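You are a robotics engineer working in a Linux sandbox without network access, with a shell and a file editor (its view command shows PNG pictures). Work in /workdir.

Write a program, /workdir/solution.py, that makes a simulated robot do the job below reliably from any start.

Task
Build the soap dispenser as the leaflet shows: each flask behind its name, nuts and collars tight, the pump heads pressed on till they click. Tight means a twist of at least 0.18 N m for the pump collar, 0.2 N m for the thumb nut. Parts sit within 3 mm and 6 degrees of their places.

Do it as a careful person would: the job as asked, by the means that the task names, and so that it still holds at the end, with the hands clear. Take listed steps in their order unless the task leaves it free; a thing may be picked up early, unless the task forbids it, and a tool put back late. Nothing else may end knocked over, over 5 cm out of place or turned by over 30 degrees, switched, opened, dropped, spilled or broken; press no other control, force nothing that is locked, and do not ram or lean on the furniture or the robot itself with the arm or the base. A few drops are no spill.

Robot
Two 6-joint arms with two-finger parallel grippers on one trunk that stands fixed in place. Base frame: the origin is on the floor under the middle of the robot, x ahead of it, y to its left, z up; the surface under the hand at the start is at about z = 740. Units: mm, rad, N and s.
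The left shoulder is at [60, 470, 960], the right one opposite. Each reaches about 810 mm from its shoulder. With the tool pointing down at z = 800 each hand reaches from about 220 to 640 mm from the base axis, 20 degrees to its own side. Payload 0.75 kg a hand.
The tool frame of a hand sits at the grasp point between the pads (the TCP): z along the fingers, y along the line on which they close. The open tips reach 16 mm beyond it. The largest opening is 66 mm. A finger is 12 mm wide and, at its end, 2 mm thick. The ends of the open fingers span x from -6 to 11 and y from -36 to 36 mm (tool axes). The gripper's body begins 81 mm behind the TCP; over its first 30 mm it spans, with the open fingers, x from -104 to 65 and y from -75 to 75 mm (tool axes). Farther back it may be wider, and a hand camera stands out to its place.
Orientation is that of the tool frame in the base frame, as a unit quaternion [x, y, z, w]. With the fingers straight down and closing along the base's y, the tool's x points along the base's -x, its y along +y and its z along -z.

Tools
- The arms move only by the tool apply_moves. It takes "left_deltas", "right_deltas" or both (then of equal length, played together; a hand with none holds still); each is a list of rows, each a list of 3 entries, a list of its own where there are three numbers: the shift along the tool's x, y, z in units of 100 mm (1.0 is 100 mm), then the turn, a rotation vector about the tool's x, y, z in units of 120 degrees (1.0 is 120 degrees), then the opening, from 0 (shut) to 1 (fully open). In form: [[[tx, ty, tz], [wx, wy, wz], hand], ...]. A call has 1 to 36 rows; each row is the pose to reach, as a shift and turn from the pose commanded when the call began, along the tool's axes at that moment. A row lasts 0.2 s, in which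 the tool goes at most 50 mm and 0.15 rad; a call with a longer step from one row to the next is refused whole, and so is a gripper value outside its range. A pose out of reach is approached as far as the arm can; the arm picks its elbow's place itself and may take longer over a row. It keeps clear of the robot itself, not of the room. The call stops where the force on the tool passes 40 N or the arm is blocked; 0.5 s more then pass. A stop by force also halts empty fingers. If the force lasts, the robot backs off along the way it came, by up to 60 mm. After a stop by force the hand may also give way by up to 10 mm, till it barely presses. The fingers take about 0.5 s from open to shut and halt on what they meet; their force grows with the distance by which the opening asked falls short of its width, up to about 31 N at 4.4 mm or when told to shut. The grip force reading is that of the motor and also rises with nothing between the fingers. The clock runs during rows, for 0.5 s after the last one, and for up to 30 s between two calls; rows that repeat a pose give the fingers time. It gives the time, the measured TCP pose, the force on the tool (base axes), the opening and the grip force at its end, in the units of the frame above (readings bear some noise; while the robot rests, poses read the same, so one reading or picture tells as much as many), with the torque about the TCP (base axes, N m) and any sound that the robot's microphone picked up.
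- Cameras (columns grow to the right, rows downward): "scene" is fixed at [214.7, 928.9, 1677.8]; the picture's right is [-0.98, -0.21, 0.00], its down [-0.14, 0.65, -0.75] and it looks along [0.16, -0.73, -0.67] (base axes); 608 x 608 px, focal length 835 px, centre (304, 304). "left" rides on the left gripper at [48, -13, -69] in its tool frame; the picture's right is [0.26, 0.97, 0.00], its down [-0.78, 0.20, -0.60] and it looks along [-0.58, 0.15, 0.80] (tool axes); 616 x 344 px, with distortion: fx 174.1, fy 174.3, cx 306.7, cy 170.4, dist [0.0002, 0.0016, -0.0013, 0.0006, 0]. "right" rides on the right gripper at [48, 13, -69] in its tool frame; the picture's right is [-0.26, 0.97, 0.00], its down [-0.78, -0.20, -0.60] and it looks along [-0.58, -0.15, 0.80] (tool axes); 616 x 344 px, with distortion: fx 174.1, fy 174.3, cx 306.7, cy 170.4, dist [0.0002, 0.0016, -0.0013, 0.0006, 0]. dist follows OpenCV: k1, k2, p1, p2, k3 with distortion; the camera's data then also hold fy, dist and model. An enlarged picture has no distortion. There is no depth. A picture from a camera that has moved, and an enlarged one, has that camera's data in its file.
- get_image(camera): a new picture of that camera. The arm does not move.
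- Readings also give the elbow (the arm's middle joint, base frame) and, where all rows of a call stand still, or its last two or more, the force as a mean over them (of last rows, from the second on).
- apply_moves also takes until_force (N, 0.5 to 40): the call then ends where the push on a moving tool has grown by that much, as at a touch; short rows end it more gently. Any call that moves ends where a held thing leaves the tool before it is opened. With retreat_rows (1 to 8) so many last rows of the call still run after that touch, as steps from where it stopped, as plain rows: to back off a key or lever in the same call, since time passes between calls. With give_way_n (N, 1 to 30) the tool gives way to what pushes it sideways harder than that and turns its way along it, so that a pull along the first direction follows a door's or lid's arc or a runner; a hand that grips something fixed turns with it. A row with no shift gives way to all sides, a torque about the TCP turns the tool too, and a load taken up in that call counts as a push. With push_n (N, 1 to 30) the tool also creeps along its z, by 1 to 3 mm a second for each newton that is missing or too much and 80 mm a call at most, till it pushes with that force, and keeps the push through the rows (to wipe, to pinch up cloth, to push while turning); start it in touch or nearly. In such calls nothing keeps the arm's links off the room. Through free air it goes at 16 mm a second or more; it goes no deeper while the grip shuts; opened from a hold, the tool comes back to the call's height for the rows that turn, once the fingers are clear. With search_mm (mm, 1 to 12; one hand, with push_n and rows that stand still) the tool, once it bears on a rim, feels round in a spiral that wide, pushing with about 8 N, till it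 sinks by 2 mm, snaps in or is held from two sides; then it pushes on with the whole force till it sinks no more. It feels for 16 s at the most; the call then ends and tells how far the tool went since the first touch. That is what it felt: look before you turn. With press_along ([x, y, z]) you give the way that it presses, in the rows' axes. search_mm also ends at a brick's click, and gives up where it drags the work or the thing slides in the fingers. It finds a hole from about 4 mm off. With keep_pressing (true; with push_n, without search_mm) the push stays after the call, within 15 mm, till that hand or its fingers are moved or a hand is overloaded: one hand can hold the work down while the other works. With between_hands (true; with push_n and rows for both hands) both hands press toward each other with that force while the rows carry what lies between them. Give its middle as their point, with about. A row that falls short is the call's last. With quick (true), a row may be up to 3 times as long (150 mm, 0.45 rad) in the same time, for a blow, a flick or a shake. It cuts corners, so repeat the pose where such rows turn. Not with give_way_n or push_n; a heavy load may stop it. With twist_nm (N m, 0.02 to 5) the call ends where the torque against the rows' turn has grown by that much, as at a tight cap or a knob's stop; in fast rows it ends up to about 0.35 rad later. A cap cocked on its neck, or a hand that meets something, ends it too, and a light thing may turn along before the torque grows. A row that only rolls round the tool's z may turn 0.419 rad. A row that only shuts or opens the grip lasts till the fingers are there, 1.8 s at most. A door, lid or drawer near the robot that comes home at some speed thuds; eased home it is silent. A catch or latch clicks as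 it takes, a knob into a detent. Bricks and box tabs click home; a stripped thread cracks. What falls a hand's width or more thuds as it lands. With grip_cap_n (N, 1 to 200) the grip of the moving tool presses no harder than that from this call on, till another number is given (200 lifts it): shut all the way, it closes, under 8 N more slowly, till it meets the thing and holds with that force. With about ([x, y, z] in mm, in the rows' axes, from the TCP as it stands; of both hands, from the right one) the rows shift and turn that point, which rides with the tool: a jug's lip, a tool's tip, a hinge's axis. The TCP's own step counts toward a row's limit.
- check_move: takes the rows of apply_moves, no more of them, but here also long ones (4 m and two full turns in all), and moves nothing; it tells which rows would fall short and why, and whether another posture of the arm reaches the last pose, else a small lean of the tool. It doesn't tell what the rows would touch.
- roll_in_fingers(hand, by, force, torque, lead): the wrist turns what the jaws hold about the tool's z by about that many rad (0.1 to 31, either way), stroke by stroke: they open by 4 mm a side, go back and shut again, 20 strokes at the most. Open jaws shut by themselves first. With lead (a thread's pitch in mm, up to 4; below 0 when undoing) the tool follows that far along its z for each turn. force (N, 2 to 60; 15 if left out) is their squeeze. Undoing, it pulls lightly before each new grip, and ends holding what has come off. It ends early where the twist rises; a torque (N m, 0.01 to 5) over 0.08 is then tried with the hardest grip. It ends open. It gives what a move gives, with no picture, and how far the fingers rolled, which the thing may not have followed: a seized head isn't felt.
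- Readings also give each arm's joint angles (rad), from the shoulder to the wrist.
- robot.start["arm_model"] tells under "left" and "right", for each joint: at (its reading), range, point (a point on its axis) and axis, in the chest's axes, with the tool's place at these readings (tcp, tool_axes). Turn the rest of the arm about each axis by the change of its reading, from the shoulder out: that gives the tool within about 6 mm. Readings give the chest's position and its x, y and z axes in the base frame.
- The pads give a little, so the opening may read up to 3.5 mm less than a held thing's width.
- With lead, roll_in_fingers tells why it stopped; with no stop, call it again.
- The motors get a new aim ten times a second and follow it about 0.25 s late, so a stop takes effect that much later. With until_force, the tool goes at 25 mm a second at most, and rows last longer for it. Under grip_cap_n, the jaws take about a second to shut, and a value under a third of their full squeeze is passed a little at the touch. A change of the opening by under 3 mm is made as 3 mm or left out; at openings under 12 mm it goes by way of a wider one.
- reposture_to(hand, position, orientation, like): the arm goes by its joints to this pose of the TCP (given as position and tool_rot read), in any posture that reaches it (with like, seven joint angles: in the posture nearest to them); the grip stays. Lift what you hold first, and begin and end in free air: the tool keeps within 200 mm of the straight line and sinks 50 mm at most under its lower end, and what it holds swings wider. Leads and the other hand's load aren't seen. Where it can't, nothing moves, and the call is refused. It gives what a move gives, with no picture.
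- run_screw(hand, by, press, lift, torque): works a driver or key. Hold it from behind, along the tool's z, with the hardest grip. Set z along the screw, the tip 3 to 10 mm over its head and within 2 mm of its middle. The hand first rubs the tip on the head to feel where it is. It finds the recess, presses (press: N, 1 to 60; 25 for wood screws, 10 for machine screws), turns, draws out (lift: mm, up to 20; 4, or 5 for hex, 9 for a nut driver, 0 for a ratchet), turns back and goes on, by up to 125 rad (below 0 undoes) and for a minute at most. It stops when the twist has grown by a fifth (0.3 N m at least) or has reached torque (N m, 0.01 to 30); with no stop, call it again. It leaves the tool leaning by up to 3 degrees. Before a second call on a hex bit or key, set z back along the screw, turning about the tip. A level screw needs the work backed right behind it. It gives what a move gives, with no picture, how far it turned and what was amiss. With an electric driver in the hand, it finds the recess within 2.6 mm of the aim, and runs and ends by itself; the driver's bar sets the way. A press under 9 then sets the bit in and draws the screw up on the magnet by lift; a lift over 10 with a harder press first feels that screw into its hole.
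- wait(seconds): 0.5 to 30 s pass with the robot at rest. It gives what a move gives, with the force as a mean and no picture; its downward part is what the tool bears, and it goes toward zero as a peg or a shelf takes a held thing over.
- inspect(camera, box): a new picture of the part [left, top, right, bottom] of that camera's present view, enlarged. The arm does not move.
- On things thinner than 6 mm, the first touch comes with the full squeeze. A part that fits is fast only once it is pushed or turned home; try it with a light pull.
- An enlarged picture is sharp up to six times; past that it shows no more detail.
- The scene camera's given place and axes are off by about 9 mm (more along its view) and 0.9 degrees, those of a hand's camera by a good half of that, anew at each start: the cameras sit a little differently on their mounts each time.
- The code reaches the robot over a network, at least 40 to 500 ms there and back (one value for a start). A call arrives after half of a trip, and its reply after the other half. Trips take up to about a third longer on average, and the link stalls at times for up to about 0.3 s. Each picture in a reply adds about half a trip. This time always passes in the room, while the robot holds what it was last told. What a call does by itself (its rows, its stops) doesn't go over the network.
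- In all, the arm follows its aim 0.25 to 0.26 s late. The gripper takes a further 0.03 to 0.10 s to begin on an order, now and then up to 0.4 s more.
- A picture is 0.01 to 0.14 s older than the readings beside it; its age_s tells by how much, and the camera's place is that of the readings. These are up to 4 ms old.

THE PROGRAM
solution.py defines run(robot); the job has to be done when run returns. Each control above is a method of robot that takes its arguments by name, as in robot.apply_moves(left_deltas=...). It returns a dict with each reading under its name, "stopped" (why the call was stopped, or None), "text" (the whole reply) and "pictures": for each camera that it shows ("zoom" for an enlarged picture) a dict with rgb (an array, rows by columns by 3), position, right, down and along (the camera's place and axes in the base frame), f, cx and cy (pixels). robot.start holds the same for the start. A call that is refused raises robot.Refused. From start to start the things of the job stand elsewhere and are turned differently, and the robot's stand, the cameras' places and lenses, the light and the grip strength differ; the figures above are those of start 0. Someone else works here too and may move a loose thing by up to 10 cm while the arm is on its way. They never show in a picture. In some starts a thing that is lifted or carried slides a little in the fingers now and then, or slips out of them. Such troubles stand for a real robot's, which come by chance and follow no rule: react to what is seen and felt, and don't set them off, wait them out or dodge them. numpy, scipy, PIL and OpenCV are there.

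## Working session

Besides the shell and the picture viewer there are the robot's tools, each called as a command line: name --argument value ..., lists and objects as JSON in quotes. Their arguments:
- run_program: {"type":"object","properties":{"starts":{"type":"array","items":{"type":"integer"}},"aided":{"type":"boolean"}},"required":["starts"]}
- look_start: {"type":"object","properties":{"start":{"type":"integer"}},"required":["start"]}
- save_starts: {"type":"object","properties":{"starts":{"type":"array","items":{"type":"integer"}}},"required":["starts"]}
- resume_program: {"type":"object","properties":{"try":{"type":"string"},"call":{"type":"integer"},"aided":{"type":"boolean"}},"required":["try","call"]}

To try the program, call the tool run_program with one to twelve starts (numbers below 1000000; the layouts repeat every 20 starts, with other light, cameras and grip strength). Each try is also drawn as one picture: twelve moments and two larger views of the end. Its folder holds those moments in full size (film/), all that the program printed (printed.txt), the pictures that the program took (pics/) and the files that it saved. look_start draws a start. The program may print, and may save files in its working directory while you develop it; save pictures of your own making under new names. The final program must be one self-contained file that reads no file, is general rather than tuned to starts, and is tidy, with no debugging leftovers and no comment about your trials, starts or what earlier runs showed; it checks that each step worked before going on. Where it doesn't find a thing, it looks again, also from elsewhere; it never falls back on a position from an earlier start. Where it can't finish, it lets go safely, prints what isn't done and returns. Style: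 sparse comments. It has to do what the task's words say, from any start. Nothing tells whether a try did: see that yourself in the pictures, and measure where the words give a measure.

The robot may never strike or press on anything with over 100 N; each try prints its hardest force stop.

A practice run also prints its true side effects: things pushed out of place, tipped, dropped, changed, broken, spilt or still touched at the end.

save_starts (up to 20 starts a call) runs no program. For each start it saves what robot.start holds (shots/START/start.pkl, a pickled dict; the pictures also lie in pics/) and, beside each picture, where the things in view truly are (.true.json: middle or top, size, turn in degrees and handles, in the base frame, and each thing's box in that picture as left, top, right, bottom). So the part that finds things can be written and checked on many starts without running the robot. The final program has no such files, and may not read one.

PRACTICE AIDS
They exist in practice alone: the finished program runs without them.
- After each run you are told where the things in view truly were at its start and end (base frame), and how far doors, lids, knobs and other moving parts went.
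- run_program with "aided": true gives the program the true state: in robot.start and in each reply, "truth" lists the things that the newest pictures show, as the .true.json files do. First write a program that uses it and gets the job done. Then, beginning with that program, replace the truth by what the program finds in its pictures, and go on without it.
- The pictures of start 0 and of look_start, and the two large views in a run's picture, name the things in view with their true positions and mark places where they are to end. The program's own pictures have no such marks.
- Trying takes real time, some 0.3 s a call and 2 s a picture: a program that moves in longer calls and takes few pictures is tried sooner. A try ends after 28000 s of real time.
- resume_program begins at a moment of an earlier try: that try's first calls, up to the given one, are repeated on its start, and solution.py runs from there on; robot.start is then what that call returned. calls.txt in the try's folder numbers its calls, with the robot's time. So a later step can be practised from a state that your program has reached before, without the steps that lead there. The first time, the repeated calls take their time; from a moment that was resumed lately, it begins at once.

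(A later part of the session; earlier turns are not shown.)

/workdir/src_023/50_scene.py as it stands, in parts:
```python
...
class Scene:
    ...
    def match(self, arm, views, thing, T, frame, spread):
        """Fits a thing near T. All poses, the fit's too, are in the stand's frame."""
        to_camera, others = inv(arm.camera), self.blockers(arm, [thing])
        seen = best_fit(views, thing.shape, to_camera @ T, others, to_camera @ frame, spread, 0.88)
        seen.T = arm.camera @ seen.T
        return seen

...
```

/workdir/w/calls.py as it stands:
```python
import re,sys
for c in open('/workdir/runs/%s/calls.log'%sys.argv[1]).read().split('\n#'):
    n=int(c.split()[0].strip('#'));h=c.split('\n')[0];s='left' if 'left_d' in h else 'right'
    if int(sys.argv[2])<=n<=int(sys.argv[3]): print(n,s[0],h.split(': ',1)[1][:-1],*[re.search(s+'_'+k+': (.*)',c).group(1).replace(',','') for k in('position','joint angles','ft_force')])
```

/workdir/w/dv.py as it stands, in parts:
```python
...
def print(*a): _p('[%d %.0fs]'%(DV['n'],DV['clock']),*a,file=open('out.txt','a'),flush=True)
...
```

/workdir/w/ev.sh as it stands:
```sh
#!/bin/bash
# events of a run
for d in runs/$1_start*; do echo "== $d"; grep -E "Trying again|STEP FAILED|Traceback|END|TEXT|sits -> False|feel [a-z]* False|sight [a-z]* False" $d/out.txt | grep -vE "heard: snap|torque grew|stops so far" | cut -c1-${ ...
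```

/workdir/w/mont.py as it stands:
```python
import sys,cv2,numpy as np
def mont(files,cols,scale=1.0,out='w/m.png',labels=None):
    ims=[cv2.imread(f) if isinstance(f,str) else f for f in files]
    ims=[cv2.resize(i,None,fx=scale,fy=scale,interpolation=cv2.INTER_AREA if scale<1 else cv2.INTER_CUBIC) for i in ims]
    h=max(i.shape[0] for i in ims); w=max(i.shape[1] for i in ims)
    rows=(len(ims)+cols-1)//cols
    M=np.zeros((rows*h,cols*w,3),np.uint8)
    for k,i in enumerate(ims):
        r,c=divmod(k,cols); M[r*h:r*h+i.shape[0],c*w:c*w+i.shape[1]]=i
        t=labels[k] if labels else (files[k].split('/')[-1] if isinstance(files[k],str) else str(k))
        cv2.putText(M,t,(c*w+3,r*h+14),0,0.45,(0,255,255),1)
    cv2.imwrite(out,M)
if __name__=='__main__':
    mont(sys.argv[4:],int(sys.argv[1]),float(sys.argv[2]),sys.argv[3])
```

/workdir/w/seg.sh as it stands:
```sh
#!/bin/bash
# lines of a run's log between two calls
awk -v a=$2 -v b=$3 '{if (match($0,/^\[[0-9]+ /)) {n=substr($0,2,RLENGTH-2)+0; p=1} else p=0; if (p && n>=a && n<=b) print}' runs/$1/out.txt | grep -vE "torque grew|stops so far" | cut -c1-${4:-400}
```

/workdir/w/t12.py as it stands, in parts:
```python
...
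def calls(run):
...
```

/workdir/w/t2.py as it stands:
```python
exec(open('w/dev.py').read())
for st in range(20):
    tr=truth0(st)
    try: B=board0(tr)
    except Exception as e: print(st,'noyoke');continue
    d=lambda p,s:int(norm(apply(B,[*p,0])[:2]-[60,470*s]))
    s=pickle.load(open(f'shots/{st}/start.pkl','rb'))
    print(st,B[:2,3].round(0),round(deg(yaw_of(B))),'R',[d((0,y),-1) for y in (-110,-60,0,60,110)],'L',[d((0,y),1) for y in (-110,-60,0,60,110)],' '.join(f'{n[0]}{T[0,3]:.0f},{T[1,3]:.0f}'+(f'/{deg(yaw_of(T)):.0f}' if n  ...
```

```bash
cd /workdir && sed -i 's/|sight \[a-z\]\* False//' w/ev.sh && w/ev.sh 023 150 12 | grep -v "tray has slipped"; w/seg.sh 023_start67 28 58 170 | grep -v sight; ls runs/023_start67 | grep jpg | head -20 | tr '\n' ' '
```

```text
== runs/023_start64
[1235 1564s] sits -> False head -10.2 3.3 0.4 0.0 0.1 -0.2
[1313 1653s] sits -> False head -6.1 1.2 1.0 0.0 -0.1 0.6
[1421 1756s] END real 3658 moves 3317 pics 209
== runs/023_start65
[1543 2206s] Trying again: the head is not where it was
[1590 2260s] END real 4506 moves 4090 pics 294
== runs/023_start66
[265 260s]    TEXT left hand out of reach, approached as far as the arm can: row 1 (row 1: the arm would meet the robot's body; short by 4.0 mm and 0.
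[265 260s] Trying again: the left arm was stopped: out of reach
[276 268s] Trying again: the fingers missed the nut
[1275 1645s] END real 3501 moves 3198 pics 196
== runs/023_start67
[88 100s] STEP FAILED set_tray the tray did not go into its place
[90 103s] put_back TEXT
[93 109s] END real 145 moves 89 pics 33
== runs/023_start68
[569 781s]    TEXT stopped in row 15 (right hand): the held thing left the tool; the commanded pose is now the measured one
[569 781s] Trying again: the right arm was stopped: stopped in row 15 (right hand): the held thing left the tool; the commanded pose is now the measur
[664 879s] Trying again: the fingers missed the insert
[886 1158s] Trying again: the collar is not where it was
[1032 1374s] Trying again: no hand can take the collar
[1037 1379s] Trying again: no hand can take the collar
[1042 1384s] Trying again: no hand can take the collar
[1047 1388s] Trying again: no hand can take the collar
[1052 1393s] Trying again: no hand can take the collar
[1057 1398s] Trying again: no hand can take the collar
[1062 1403s] Trying again: no hand can take the collar
[1067 1408s] Trying again: no hand can take the collar
== runs/023_start69
[1472 1895s] END real 3981 moves 3649 pics 215
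== runs/023_start70
[1199 1586s] sits -> False head -6.1 -2.1 0.6 0.0 -0.0 0.1
[1319 1723s] END real 3638 moves 3319 pics 202
== runs/023_start71
[188 230s]   feel flask False |-0.4 -1.2 48.0 f3|-0.5 -0.4 41.8 f3|-0.1 -0.7 39.2 f4|1.0 0.7 36.9 f3|1.3 1.1 34.0 f2|2.5 0.9 34.0 f3|2.9 1.0 33.9 f5|w
[1485 2065s] END real 4189 moves 3814 pics 270
== runs/023_start72
[263 334s] Trying again: the nut is not where it was
[1232 1960s] END real 3764 moves 3382 pics 279
== runs/023_start73
[1401 1882s] END real 3823 moves 3473 pics 241
== runs/023_start74
[1163 1576s] Trying again: the head is not where it was
[1327 1757s] END real 3646 moves 3326 pics 204
== runs/023_start75
[1273 1705s] END real 3558 moves 3246 pics 209
[28 33s] CHECKPOINT find_stand 28
[28 33s] put tray -59.0 0.0 764.0 ========
[28 33s] survey left (-130, 240, 760)
[32 36s]   match tray 0.82/270 -0.3 -0.8 2.3 0.1 -0.0 -0.9 @ -231.9 212.0 752.0
[33 36s]   match shampoo flask 0.89/349 -0.2 1.2 -0.4 -0.1 0.0 4.2 @ -79.9 184.0 752.0
[34 36s]   match body wash flask 0.86/358 4.6 -0.8 -0.7 -0.0 -0.1 1.6 @ 24.2 251.9 752.0
[35 36s]   match lotion flask 0.94/391 1.8 -2.0 0.1 -0.2 -0.2 -6.6 @ -63.8 292.0 752.0
[35 36s] reach_for tray left cost 0.2 direct True tilt 10 az 66 at -232.1 211.2 752.0
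[38 44s]   match tray 0.60/234 0.1 -2.6 1.9 0.0 0.1 0.1 @ -231.7 211.4 752.0
[41 47s]   match tray 0.61/217 -0.4 -0.6 -1.1 -0.0 0.1 -0.0 @ -231.5 208.9 753.9
[45 51s] reach_for -> None -0.5 -0.5 1.3
[47 54s] take -> None width 1.8
[50 61s]   match tray 0.41/58 -1.3 0.0 -0.2 0.0 -1.0 -0.0 @ -57.7 -0.0 799.7
[50 61s]   match tray 0.46/74 5.4 0.2 1.4 -0.0 3.2 -0.0 @ -57.7 -0.0 799.7
[50 61s] Trying again: the tray has slipped
[50 61s] back_off 
[55 66s]   match tray 0.42/61 -0.4 0.1 0.5 -0.0 -0.8 -0.0 @ -59.3 -0.4 802.6
[55 66s]   match tray 0.53/102 8.9 0.1 -0.8 -0.0 -0.7 -0.1 @ -59.3 -0.4 802.6
[58 68s]   match tray 0.43/78 5.4 0.1 -1.4 -0.0 0.2 -0.0 @ -59.6 0.9 784.2
[58 68s]   match tray 0.36/67 -0.0 0.1 -0.7 0.0 -0.1 0.0 @ -59.6 0.9 784.2
[58 68s] Trying again: the tray has slipped
[58 68s] back_off 
o0032_1_tray.jpg o0033_2_flask.jpg o0034_3_flask.jpg o0035_4_flask.jpg o0038_5_tray.jpg o0041_6_tray.jpg o0050_7_tray.jpg o0050_8_tray.jpg o0055_0_tray.jpg o0055_9_tray.jpg o0058_1_tray.jpg o0058_2_tray.jpg o0063_3_tray.jpg o0063_4_tray.jpg o0068_5_tray.jpg o0068_6_tray.jpg o0073_7_tray.jpg o0073_8_tray.jpg o0078_0_tray.jpg o0078_9_tray.jpg 
```

```bash
cd /workdir/runs/023_start67 && python3 ../../w/mont.py 2 1 /tmp/m.png o0032_1_tray.jpg o0038_5_tray.jpg o0041_6_tray.jpg o0050_7_tray.jpg o0073_7_tray.jpg o0093*tray.jpg; cd /workdir; for d in runs/023_start*; do echo "$d $(grep 'match tray' $d/out.txt | head -7 | awk '{print $5}' | tr '\n' ' ')"; done
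```

```text
runs/023_start64 0.79/400 0.91/352 0.91/267 0.82/135 0.77/130 0.92/362 
runs/023_start65 0.95/484 0.95/259 0.98/236 0.88/134 0.89/135 0.89/438 0.97/366 
runs/023_start66 0.94/478 0.91/352 0.87/309 0.93/145 0.92/144 0.94/412 
runs/023_start67 0.82/270 0.60/234 0.61/217 0.41/58 0.46/74 0.42/61 0.53/102 
runs/023_start68 0.90/404 0.88/316 0.92/313 0.93/136 0.94/138 0.89/388 
runs/023_start69 0.96/461 0.88/319 0.92/317 0.90/166 0.90/167 0.89/353 
runs/023_start70 0.99/504 0.95/359 0.82/274 0.94/163 0.89/156 0.89/351 
runs/023_start71 1.00/507 0.93/341 0.81/291 0.96/141 0.96/141 0.93/367 
runs/023_start72 0.94/476 0.89/350 0.75/260 0.96/188 0.94/184 0.94/376 
runs/023_start73 0.94/576 0.92/354 0.93/322 0.91/203 0.89/200 0.97/388 
runs/023_start74 0.95/481 0.77/301 0.90/316 0.90/141 0.89/139 0.89/427 
runs/023_start75 0.89/438 0.90/350 0.96/268 0.89/131 0.82/122 0.89/372 
```

View /tmp/m.png

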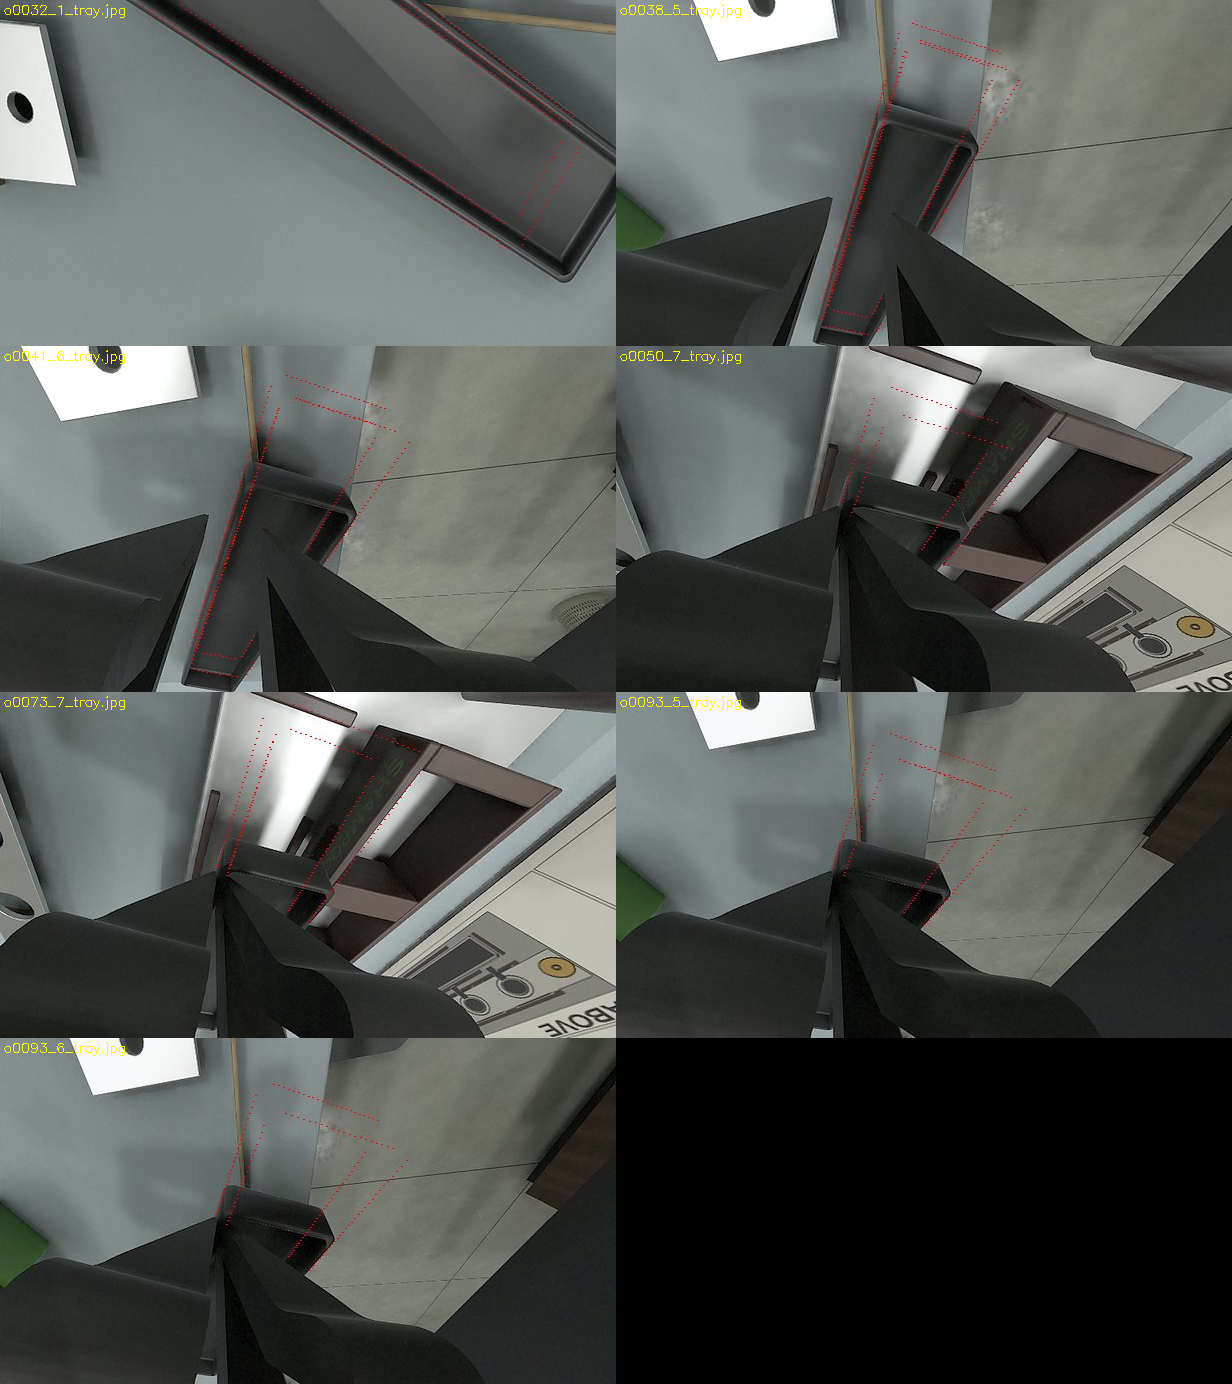

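```bash
cd /workdir && w/seg.sh 023_start66 250 300 190 | grep -v sight; python3 w/calls.py 023_start66 258 277 | cut -c1-150; echo; w/seg.sh 023_start68 555 680 200 | grep -v sight
```

```text
[250 236s]   match collar 0.93/127 0.1 0.7 -0.2 0.0 -0.1 -0.0 @ -45.9 -243.9 752.0
[251 236s]   match collar 0.94/129 3.1 1.0 0.2 0.0 -0.1 -0.0 @ -49.2 -180.9 752.0
[252 236s]   match collar 0.88/121 2.7 0.4 -0.3 -0.0 -0.0 0.0 @ -48.5 -306.9 752.0
[252 236s] reach_for nut left cost 0.4 direct True tilt 37 az -60 at -206.8 -215.3 752.0
[256 252s]   match nut 0.93/191 -2.3 -0.8 -0.2 0.0 0.0 0.0 @ -206.5 -214.3 752.0
[259 254s]   match nut 0.93/191 -0.2 -0.1 0.5 0.0 0.0 -0.0 @ -208.6 -215.1 751.8
[265 260s]    TEXT left hand out of reach, approached as far as the arm can: row 1 (row 1: the arm would meet the robot's body; short by 4.0 mm and 0.0 rad)
[265 260s] Trying again: the left arm was stopped: out of reach
[265 260s] back_off 
[267 262s] reach_for nut left cost 0.4 direct True tilt 37 az -60 at -208.8 -215.2 752.3
[270 263s]   match nut 0.97/201 1.1 -0.3 -0.4 0.0 0.0 -0.0 @ -208.9 -215.0 752.3
[273 265s]   match nut 0.96/179 -0.3 0.2 0.8 0.0 0.0 -0.0 @ -208.0 -215.0 751.9
[274 266s] reach_for -> None -10.1 -5.0 9.3
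[276 268s] Trying again: the fingers missed the nut
[276 268s] back_off 
[278 270s] reach_for nut left cost 0.4 direct True tilt 37 az -60 at -208.3 -214.8 752.6
[281 271s]   match nut 0.96/199 1.3 -0.9 -0.9 0.0 0.1 -0.0 @ -208.8 -214.5 752.6
[284 273s]   match nut 0.93/186 -0.5 0.7 0.3 -0.0 0.0 -0.0 @ -207.4 -215.2 751.8
[289 278s] reach_for -> None 6.7 7.4 -3.3
[291 280s] take -> None width 23.8
[294 284s]   match nut 0.99/130 -0.3 0.1 -0.3 -0.1 -0.9 0.1 @ 1.5 102.7 897.4
[297 286s]   match nut 1.00/132 0.0 0.0 -0.0 -0.0 -0.0 0.0 @ 2.9 102.9 890.6
[297 286s]   pose err 2.8 -7.1 25.6 0.0 0.4 -1.3 az -61
260 l 1 [271.6 -182.4 781.3] [1.276 1.049 0.0 0.927 -0.127 0.525 0.298] [-2.1 11.7 4.5]
261 l 1 [272.4 -184.6 778.7] [1.276 1.063 0.0 0.908 -0.127 0.525 0.305] [-1.2 12.5 3.3]
262 l 1 [272.8 -184.8 777.1] [1.276 1.065 0.0 0.906 -0.133 0.524 0.314] [-1.3 10.8 4.3]
263 l 1 [273.3 -185.2 777.4] [1.276 1.066 0.0 0.906 -0.14 0.518 0.321] [2.4 1.8 3.8]
264 l 1 [273.5 -185.4 777.1] [1.278 1.066 0.0 0.908 -0.147 0.515 0.333] [3.2 2.0 4.1]
265 l 1 [273.5 -185.4 777.0] [1.278 1.066 0.0 0.908 -0.147 0.515 0.333] [2.5 1.3 3.6]
266 l 1 [273.5 -186.0 776.8] [1.278 1.068 0.0 0.911 -0.147 0.504 0.333] [4.3 -5.9 3.5]
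267 l 3 [260.6 -185.9 797.9] [1.293 1.019 0.0 0.925 -0.124 0.557 0.311] [2.6 -8.8 -4.4]
268 l 2 [253.9 -185.4 809.0] [1.297 0.995 0.0 0.925 -0.084 0.593 0.257] [-2.8 8.7 -0.6]
271 l 3 [257.1 -187.3 785.3] [1.292 1.044 0.0 0.92 -0.082 0.539 0.257] [-4.1 9.8 2.4]
274 l 1 [259.1 -188.8 784.9] [1.286 1.049 0.0 0.911 -0.066 0.532 0.241] [-5.0 11.2 5.6]
275 l 1 [262.2 -188.5 784.6] [1.283 1.054 0.0 0.904 -0.059 0.536 0.236] [-5.8 11.6 4.8]
276 l 1 [262.4 -188.7 784.7] [1.283 1.056 0.0 0.895 -0.066 0.545 0.237] [-4.0 11.7 5.2]
277 l 1 [264.0 -189.5 785.5] [1.281 1.058 0.0 0.895 -0.073 0.536 0.237] [0.2 -1.4 2.8]

[556 762s]   match nut 0.97/198 -0.0 -0.3 -0.3 0.0 0.1 0.0 @ -0.1 -111.2 858.6
[558 766s]   stroke 0.15 True 90 tips -0.2 -111.2 864.7 > 0.7 -0.6 -1.5 F -12.7 -16.2 2.2 T [0.07, 0.07, 0.3] 24.8
[561 770s]   match nut 0.99/151 -0.1 -0.3 -0.3 -0.0 0.1 0.0 @ -0.1 -111.5 858.4
[563 773s]   stroke 0.15 False 12 tips -0.1 -111.0 865.3 > -0.2 0.1 -0.3 F -9.4 -5.9 -2.0 T [0.06, -0.08, -0.31] 24.1
[567 776s]   match nut 0.96/151 0.2 0.2 -0.2 -0.0 0.1 0.0 @ -0.2 -111.8 858.1
[569 781s]    TEXT stopped in row 15 (right hand): the held thing left the tool; the commanded pose is now the measured one
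[569 781s] Trying again: the right arm was stopped: stopped in row 15 (right hand): the held thing left the tool; the commanded pose is now the measured one
[569 781s] back_off 
[571 783s] reach_for nut right cost 3.8 direct True tilt 37 az 90 at 0.0 -111.6 857.9
[574 785s]   match nut 0.88/180 0.5 0.6 0.7 0.1 0.1 -0.0 @ 0.0 -111.6 857.9
[577 787s]   match nut 0.92/188 -0.2 -0.2 0.2 0.0 0.1 -0.0 @ 0.5 -111.0 858.6
[580 790s] reach_for -> None -0.4 0.1 1.4
[582 793s]   stroke 0.15 False 13 tips -0.1 -111.0 865.3 > 0.4 0.8 0.1 F -7.2 -4.9 -2.9 T [0.09, -0.09, -0.23] 24.1
[586 796s]   match nut 0.98/149 -0.5 -0.5 -0.6 0.0 0.1 0.0 @ 0.3 -111.2 858.8
[588 800s]   stroke 0.28 False 14 tips 0.3 -111.4 868.8 > -0.1 -0.0 -0.3 F -8.1 -5.1 -2.8 T [0.07, -0.17, -0.19] 23.8
[591 803s] screw -> True nut
[593 803s]   match nut 0.87/180 -0.3 0.1 -0.4 0.0 0.1 -0.0 @ 0.7 -111.1 859.1
[593 803s] sits -> True nut -0.3 0.1 0.0 0.0 0.0 -0.0
[593 803s] CHECKPOINT screw_nuts 593
[593 803s] put insert 0.3 59.4 777.9 ========
[593 803s] survey right (-20, -245, 790)
[596 806s] reach_for insert left cost 3.2 direct True tilt 60 az -30 at 34.9 -191.2 755.6
[600 816s]   match insert 0.92/156 1.2 -0.1 -0.9 0.1 -0.1 -0.0 @ 34.9 -191.0 755.6
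[603 819s]   match insert 0.95/208 -0.5 -0.2 0.9 -0.0 0.0 -0.0 @ 36.2 -191.7 754.7
[608 823s] reach_for -> None 0.2 -0.2 -0.1
[610 827s] take -> None width 12.6
[613 831s]   match insert 0.90/208 0.3 -0.2 -1.2 -0.1 1.5 0.2 @ 0.2 57.5 905.6
[616 833s]   match insert 0.89/204 0.0 -0.0 -0.1 -0.0 -0.1 0.0 @ -68.2 58.2 917.0
[619 836s]   match insert 0.88/202 -0.0 -0.0 0.0 -0.0 0.0 0.0 @ 1.9 56.9 896.8
[620 836s]   match shampoo flask 0.00/0 -0.0 0.0 0.0 0.0 0.0 0.0 @ 0.3 59.4 764.0
[620 836s]   centre 0.0 0.0
[620 836s]   pose err -1.7 -2.4 118.9 -0.2 0.4 0.1 az 40
[642 855s]   feel insert True |0.6 0.1 106.2 f2|1.2 -0.0 94.6 f3|0.4 1.3 82.7 f3|0.0 1.8 71.8 f2|1.1 0.5 58.9 f2|1.2 0.4 49.7 f3|1.1 0.8 43.3 f3|1.0 1.1 40.6 f3|1.1 1.1 38.3 f3|0.4 1.3 36.1 f2|0.0 1.2
[647 858s]   match insert 0.95/167 0.4 -1.2 0.0 0.1 0.1 -0.0 @ 0.3 59.4 777.9
[647 858s] sits -> True insert -1.2 -1.0 0.0 0.0 0.0 -0.0
[647 858s] put insert 0.2 0.5 777.9 ========
[647 858s] survey right (-20, -245, 790)
[651 866s] reach_for insert right cost 2.4 direct True tilt 52 az 100 at 35.0 -300.4 755.6
[654 870s]   match insert 0.93/174 -0.1 0.4 -0.4 -0.0 0.1 -0.0 @ 35.8 -300.2 755.6
[657 872s]   match insert 0.96/161 0.1 0.6 -0.2 0.0 0.0 -0.0 @ 35.7 -299.7 755.2
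[662 877s] reach_for -> None -2.0 0.4 -1.8
[664 879s] Trying again: the fingers missed the insert
[664 879s] back_off 
[666 881s] reach_for insert right cost 2.4 direct True tilt 52 az 100 at 35.7 -299.1 754.9
[669 882s]   match insert 0.97/182 -0.3 0.0 -0.0 0.0 0.1 -0.0 @ 35.7 -298.8 754.9
[672 884s]   match insert 0.96/161 -0.2 0.2 -0.0 0.0 0.1 -0.0 @ 35.4 -298.7 754.9
[677 888s] reach_for -> None -0.9 0.1 -0.0
[679 892s] take -> None width 12.6
```

```bash
cd /workdir && grep -l "robot's body\|meet the" runs/*/calls.log; python3 - <<'E'
import re,glob
for f in sorted(glob.glob('runs/02[13]_*/calls.log')):
    t=open(f).read();o=[]
    for s in('left','right'):
        q=[eval(m) for m in re.findall(s+r'_joint angles: (.*)',t)]
        m=max(q,key=lambda a:a[0]);o.append('%s %.2f (%.2f %.2f)'%(s,m[0],m[1],m[3]))
    print(f[5:16],*o)
E
for d in runs/023_start*; do echo "$d $(grep 'stroke 0.2' $d/out.txt | awk '{printf "%s/%s/%s/%s ", $4,substr($5,1,1),$6,$10}')"; done
```

```text
runs/023_start66/calls.log
021_start52 left 1.15 (0.42 1.54) right 1.13 (0.26 1.78)
021_start53 left 1.21 (0.88 1.03) right 1.07 (0.51 1.39)
021_start54 left 1.22 (1.06 0.84) right 1.34 (0.83 0.95)
021_start55 left 1.22 (0.95 0.94) right 1.17 (0.52 1.38)
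021_start56 left 1.25 (1.00 0.87) right 1.13 (0.30 1.44)
021_start57 left 1.12 (1.07 0.81) right 1.07 (0.45 1.10)
021_start58 left 1.19 (0.88 1.07) right 1.12 (0.57 1.02)
021_start59 left 1.19 (0.98 0.89) right 1.10 (0.83 1.02)
021_start60 left 1.32 (1.04 0.84) right 1.14 (0.44 1.50)
021_start61 left 1.07 (0.77 1.29) right 1.18 (0.85 1.12)
021_start62 left 1.19 (0.84 1.18) right 1.07 (0.51 1.40)
021_start63 left 1.08 (0.80 1.23) right 1.13 (0.68 1.08)
023_start64 left 1.14 (1.03 0.88) right 1.33 (0.92 0.80)
023_start65 left 1.07 (1.02 0.99) right 1.13 (1.04 0.95)
023_start66 left 1.30 (0.99 0.93) right 1.18 (0.40 1.57)
023_start67 left 0.97 (0.19 1.47) right 1.07 (0.46 1.07)
023_start68 left 1.10 (0.93 1.03) right 1.16 (0.71 1.05)
023_start69 left 1.12 (0.87 1.08) right 1.09 (0.99 0.94)
023_start70 left 1.16 (0.97 0.90) right 1.30 (0.71 1.15)
023_start71 left 1.15 (1.04 0.94) right 1.07 (0.44 1.10)
023_start72 left 1.14 (0.44 1.53) right 1.14 (0.89 1.04)
023_start73 left 1.23 (0.97 1.02) right 1.08 (0.52 1.39)
023_start74 left 1.13 (1.04 0.86) right 1.07 (0.45 1.08)
023_start75 left 1.22 (0.95 0.95) right 1.17 (0.52 1.39)
runs/023_start64 0.28/F/14/867.5 0.28/F/30/869.0 0.28/F/27/874.4 0.28/F/16/874.3 0.28/F/18/877.0 
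runs/023_start65 0.28/F/19/869.1 0.28/T/45/868.4 0.25/F/29/869.0 0.28/F/3/873.3 0.28/F/1/876.3 0.28/F/28/876.2 
runs/023_start66 0.28/F/33/869.4 0.28/F/4/867.3 0.28/F/26/878.5 0.28/F/19/878.3 0.28/T/45/876.2 0.25/F/11/876.1 
runs/023_start67 
runs/023_start68 0.28/F/23/867.0 0.28/F/14/868.8 0.28/F/11/876.2 0.28/F/6/875.7 
runs/023_start69 0.28/T/44/869.4 0.25/F/4/868.1 0.28/F/6/869.7 0.28/F/19/877.8 0.28/T/45/878.4 0.25/F/6/877.7 0.28/F/15/877.7 
runs/023_start70 0.28/F/23/867.6 0.28/F/29/868.6 0.28/F/26/877.7 0.28/F/19/875.9 0.28/F/4/878.2 
runs/023_start71 0.28/F/9/869.0 0.28/F/1/867.7 0.28/T/30/876.8 0.25/F/7/877.3 0.28/F/19/878.7 0.28/F/3/874.5 
runs/023_start72 0.28/F/18/869.2 0.28/F/28/867.9 0.28/F/6/877.9 0.28/F/12/876.5 0.28/F/14/875.7 
runs/023_start73 0.28/F/10/868.2 0.28/F/5/866.8 0.28/F/2/876.6 0.28/F/3/877.6 0.28/F/5/876.5 
runs/023_start74 0.28/F/17/866.9 0.28/F/21/868.7 0.28/F/32/877.1 0.28/F/17/875.8 0.28/F/29/877.7 
runs/023_start75 0.28/F/2/868.8 0.28/F/5/867.4 0.28/F/11/878.0 0.28/F/15/877.7 0.28/F/4/875.5 
```

```bash
cd /workdir && cat w/e7.py; cat w/tr.py; cat /tmp/t2.py | head -40
```

```text
# tray only, saving the raw views of each tray match
_m2=Scene.match;REC=[]
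def match2(self,arm,views,thing,T,frame,spread):
    seen=_m2(self,arm,views,thing,T,frame,spread)
    if thing.kind=='tray':
        REC.append(dict(n=DV['n'],pics=[dict(rgb=v.rgb,f=v.f,cx=v.centre[0]+.5,cy=v.centre[1]+.5,position=[0,0,0],right=[1,0,0],down=[0,1,0],along=[0,0,1]) for v in views],camera=arm.camera,mount=arm.mount,width=arm.width,held=arm.held is thing,T=T,frame=frame,spread=spread,seen=seen.T,share=seen.share))
    return seen
Scene.match=match2
def main(W):
    W.find_stand();W.set_tray();A=W.active;t=W.scene.things[0]
    for az,tilt,d in((25,25,255),(10,5,230)):
        W.view_from(A,(TRAY_X,0,773),az,tilt,d);V=W.look(A,apply(t.T,t.skin));W.scene.match_resting(A,V,t,t.T,1.5,1.0)
    pickle.dump(REC,open('tray.pkl','wb'));W.clear_hands()
exec(open('/workdir/w/lib.py').read())
R={int(f.split('start')[1][:2]):pickle.load(open(f,'rb')) for f in sorted(glob.glob('/workdir/runs/022_*/tray.pkl'))}
class A: pass
def setup(r):
    S=Scene();a=A();a.camera=r['camera'];a.mount=r['mount'];a.width=r['width'];a.held=None;a.hand=a.camera@inv(a.mount)
    return S,a,[View(p) for p in r['pics']],S.things[0]
def T6(T): return untwist(T)*[1,1,1,57.3,57.3,57.3]
exec(open('/workdir/w/tr.py').read())
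ims=[];seat=upright(TRAY_X,0,764)
for s,recs in R.items():
    for k,r in enumerate(recs):
        S,a,V,t=setup(r)
        if r['n']>60:
            seen=S.match(a,V,t,seat,pose(seat[:3,3]),[1.5,1.5,1.5,.015,.04,.012]);c=apply(seen.T,grid((-20,20),(-84,84),[0]))[:,2]-764
            print(s,r['n'],'   %.2f/%d'%(seen.share,seen.count),T6(inv(seat)@seen.T).round(1),c.round(1))
        else:
            T=r['T']
            if k==4: T=a.hand@ld
            if k==3: ld=inv(a.hand)@T
            seen=S.match(a,V,t,T,r['frame'],r['spread'])
            print(s,r['n'],'held'*r['held'],'%.2f/%d'%(seen.share,seen.count),T6(inv(r['frame'])@seen.T@inv(T)@r['frame']).round(1),'' if r['held'] else 'z %.1f'%seen.T[2,3])
            if r['held']: ims.append(draw(V[-1],[(t.shape,inv(a.camera)@seen.T)],S.blockers(a,[t]),.55)[:240,180:480])
cv2.imwrite('/tmp/m.png',cv2.resize(np.vstack([np.hstack(ims[:4]),np.hstack(ims[4:])]),None,fx=1.25,fy=1.25))
```

```bash
cd /workdir && cat > w/sh.py <<'E'
# share statistics by phase
import re,glob,sys,collections,numpy as np
S=collections.defaultdict(list)
for f in sorted(glob.glob('runs/%s_*/out.txt'%sys.argv[1])):
    ph=None;name=None;cur={}
    for l in open(f):
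        m=re.match(r'\[(\d+) \d+s\]\s+(.*)',l)
        if not m: continue
        n,t=int(m[1]),m[2]
        if t.startswith('survey'): ph='survey';name=None
        elif t.startswith('reach_for ->'): ph='turn'
        elif t.startswith('reach_for'): ph='reach';name=re.match(r'reach_for (.*?) (left|right)',t)[1]
        elif t.startswith('take'): ph='held'
        elif t.startswith(('feel','screw')) and 'False' not in t: ph='sits'
        elif t.startswith('match'):
            m=re.match(r'match (.*?) ([\d.]+)/(\d+)',t)
            if m[1]==name: k=(ph,name.split()[-1],n);cur[k]=max(cur.get(k,(0,)),(float(m[2]),int(m[3]),f[14:16]+':%d'%n))
    for k,v in cur.items(): S[k[:2]].append(v)
for k in sorted(S):
    v=sorted(S[k]);print(*k,len(v),'med %.2f'%v[len(v)//2][0],' '.join('%.2f/%d(%s)'%a for a in v[:5]))
E
python3 w/sh.py 023
```

```text
held collar 85 med 0.92 0.82/186(68:790) 0.84/187(73:742) 0.86/184(73:745) 0.86/198(71:784) 0.86/202(64:758)
held flask 74 med 0.83 0.73/307(66:136) 0.74/314(70:143) 0.74/338(71:92) 0.75/308(74:141) 0.75/312(66:133)
held head 84 med 0.90 0.79/179(73:1292) 0.81/207(73:1372) 0.82/173(65:1473) 0.82/182(72:1131) 0.82/211(73:1375)
held insert 85 med 0.90 0.82/215(71:629) 0.84/170(66:703) 0.84/173(71:732) 0.85/170(72:647) 0.85/183(71:681)
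held nut 47 med 0.99 0.90/137(64:275) 0.92/140(64:278) 0.94/149(66:450) 0.95/151(66:447) 0.96/145(65:580)
held tray 34 med 0.89 0.33/53(67:93) 0.39/83(67:78) 0.41/86(67:68) 0.41/88(67:73) 0.43/78(67:58)
held yoke 25 med 0.93 0.84/214(71:241) 0.87/222(71:244) 0.89/220(68:218) 0.91/176(69:220) 0.91/181(65:301)
reach collar 150 med 0.93 0.31/86(68:886) 0.85/182(66:778) 0.86/193(69:1086) 0.86/198(65:937) 0.87/184(72:772)
reach flask 68 med 0.84 0.71/293(71:122) 0.71/352(65:116) 0.72/359(71:79) 0.73/288(75:81) 0.74/234(71:119)
reach head 93 med 0.88 0.00/0(65:1543) 0.04/13(74:1163) 0.73/198(71:1348) 0.75/208(71:1345) 0.79/223(74:1172)
reach insert 70 med 0.94 0.81/152(72:581) 0.82/154(72:685) 0.83/150(72:688) 0.86/160(66:690) 0.87/156(66:693)
reach nut 98 med 0.92 0.50/87(72:263) 0.84/174(64:261) 0.86/175(71:315) 0.86/177(71:461) 0.86/179(64:451)
reach tray 26 med 0.91 0.60/234(67:38) 0.61/217(67:41) 0.75/260(72:41) 0.77/301(74:38) 0.81/291(71:41)
reach yoke 22 med 0.97 0.89/229(71:232) 0.90/247(66:210) 0.93/240(71:229) 0.93/242(66:207) 0.93/247(68:207)
sits collar 74 med 0.90 0.84/181(71:1276) 0.84/193(64:1199) 0.85/195(64:1122) 0.86/184(72:769) 0.86/189(66:1103)
sits flask 34 med 0.83 0.77/226(65:194) 0.77/288(71:154) 0.77/293(75:115) 0.77/313(70:207) 0.79/288(64:203)
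sits head 45 med 0.87 0.79/211(73:1308) 0.80/209(64:1232) 0.83/213(64:1310) 0.83/230(66:1274) 0.83/241(64:1399)
sits insert 34 med 0.92 0.80/143(72:628) 0.84/148(71:762) 0.84/153(72:678) 0.84/154(73:722) 0.85/145(71:713)
sits nut 45 med 0.89 0.85/174(75:410) 0.85/176(72:300) 0.86/176(64:577) 0.86/177(65:598) 0.86/178(66:465)
sits tray 12 med 0.92 0.89/351(70:78) 0.89/353(69:71) 0.89/372(75:72) 0.89/388(68:70) 0.89/427(74:77)
sits yoke 11 med 0.96 0.92/130(69:247) 0.94/189(70:257) 0.95/167(68:237) 0.95/170(71:267) 0.95/181(74:263)
turn collar 496 med 0.88 0.70/126(69:953) 0.73/130(69:908) 0.73/130(69:923) 0.73/130(69:928) 0.73/130(69:938)
turn head 6 med 0.90 0.85/238(64:1420) 0.86/242(71:1484) 0.88/216(71:1479) 0.90/249(71:1339) 0.91/213(71:1334)
turn nut 478 med 0.93 0.83/170(64:400) 0.84/173(64:334) 0.84/173(69:372) 0.84/173(72:567) 0.85/173(64:329)
```

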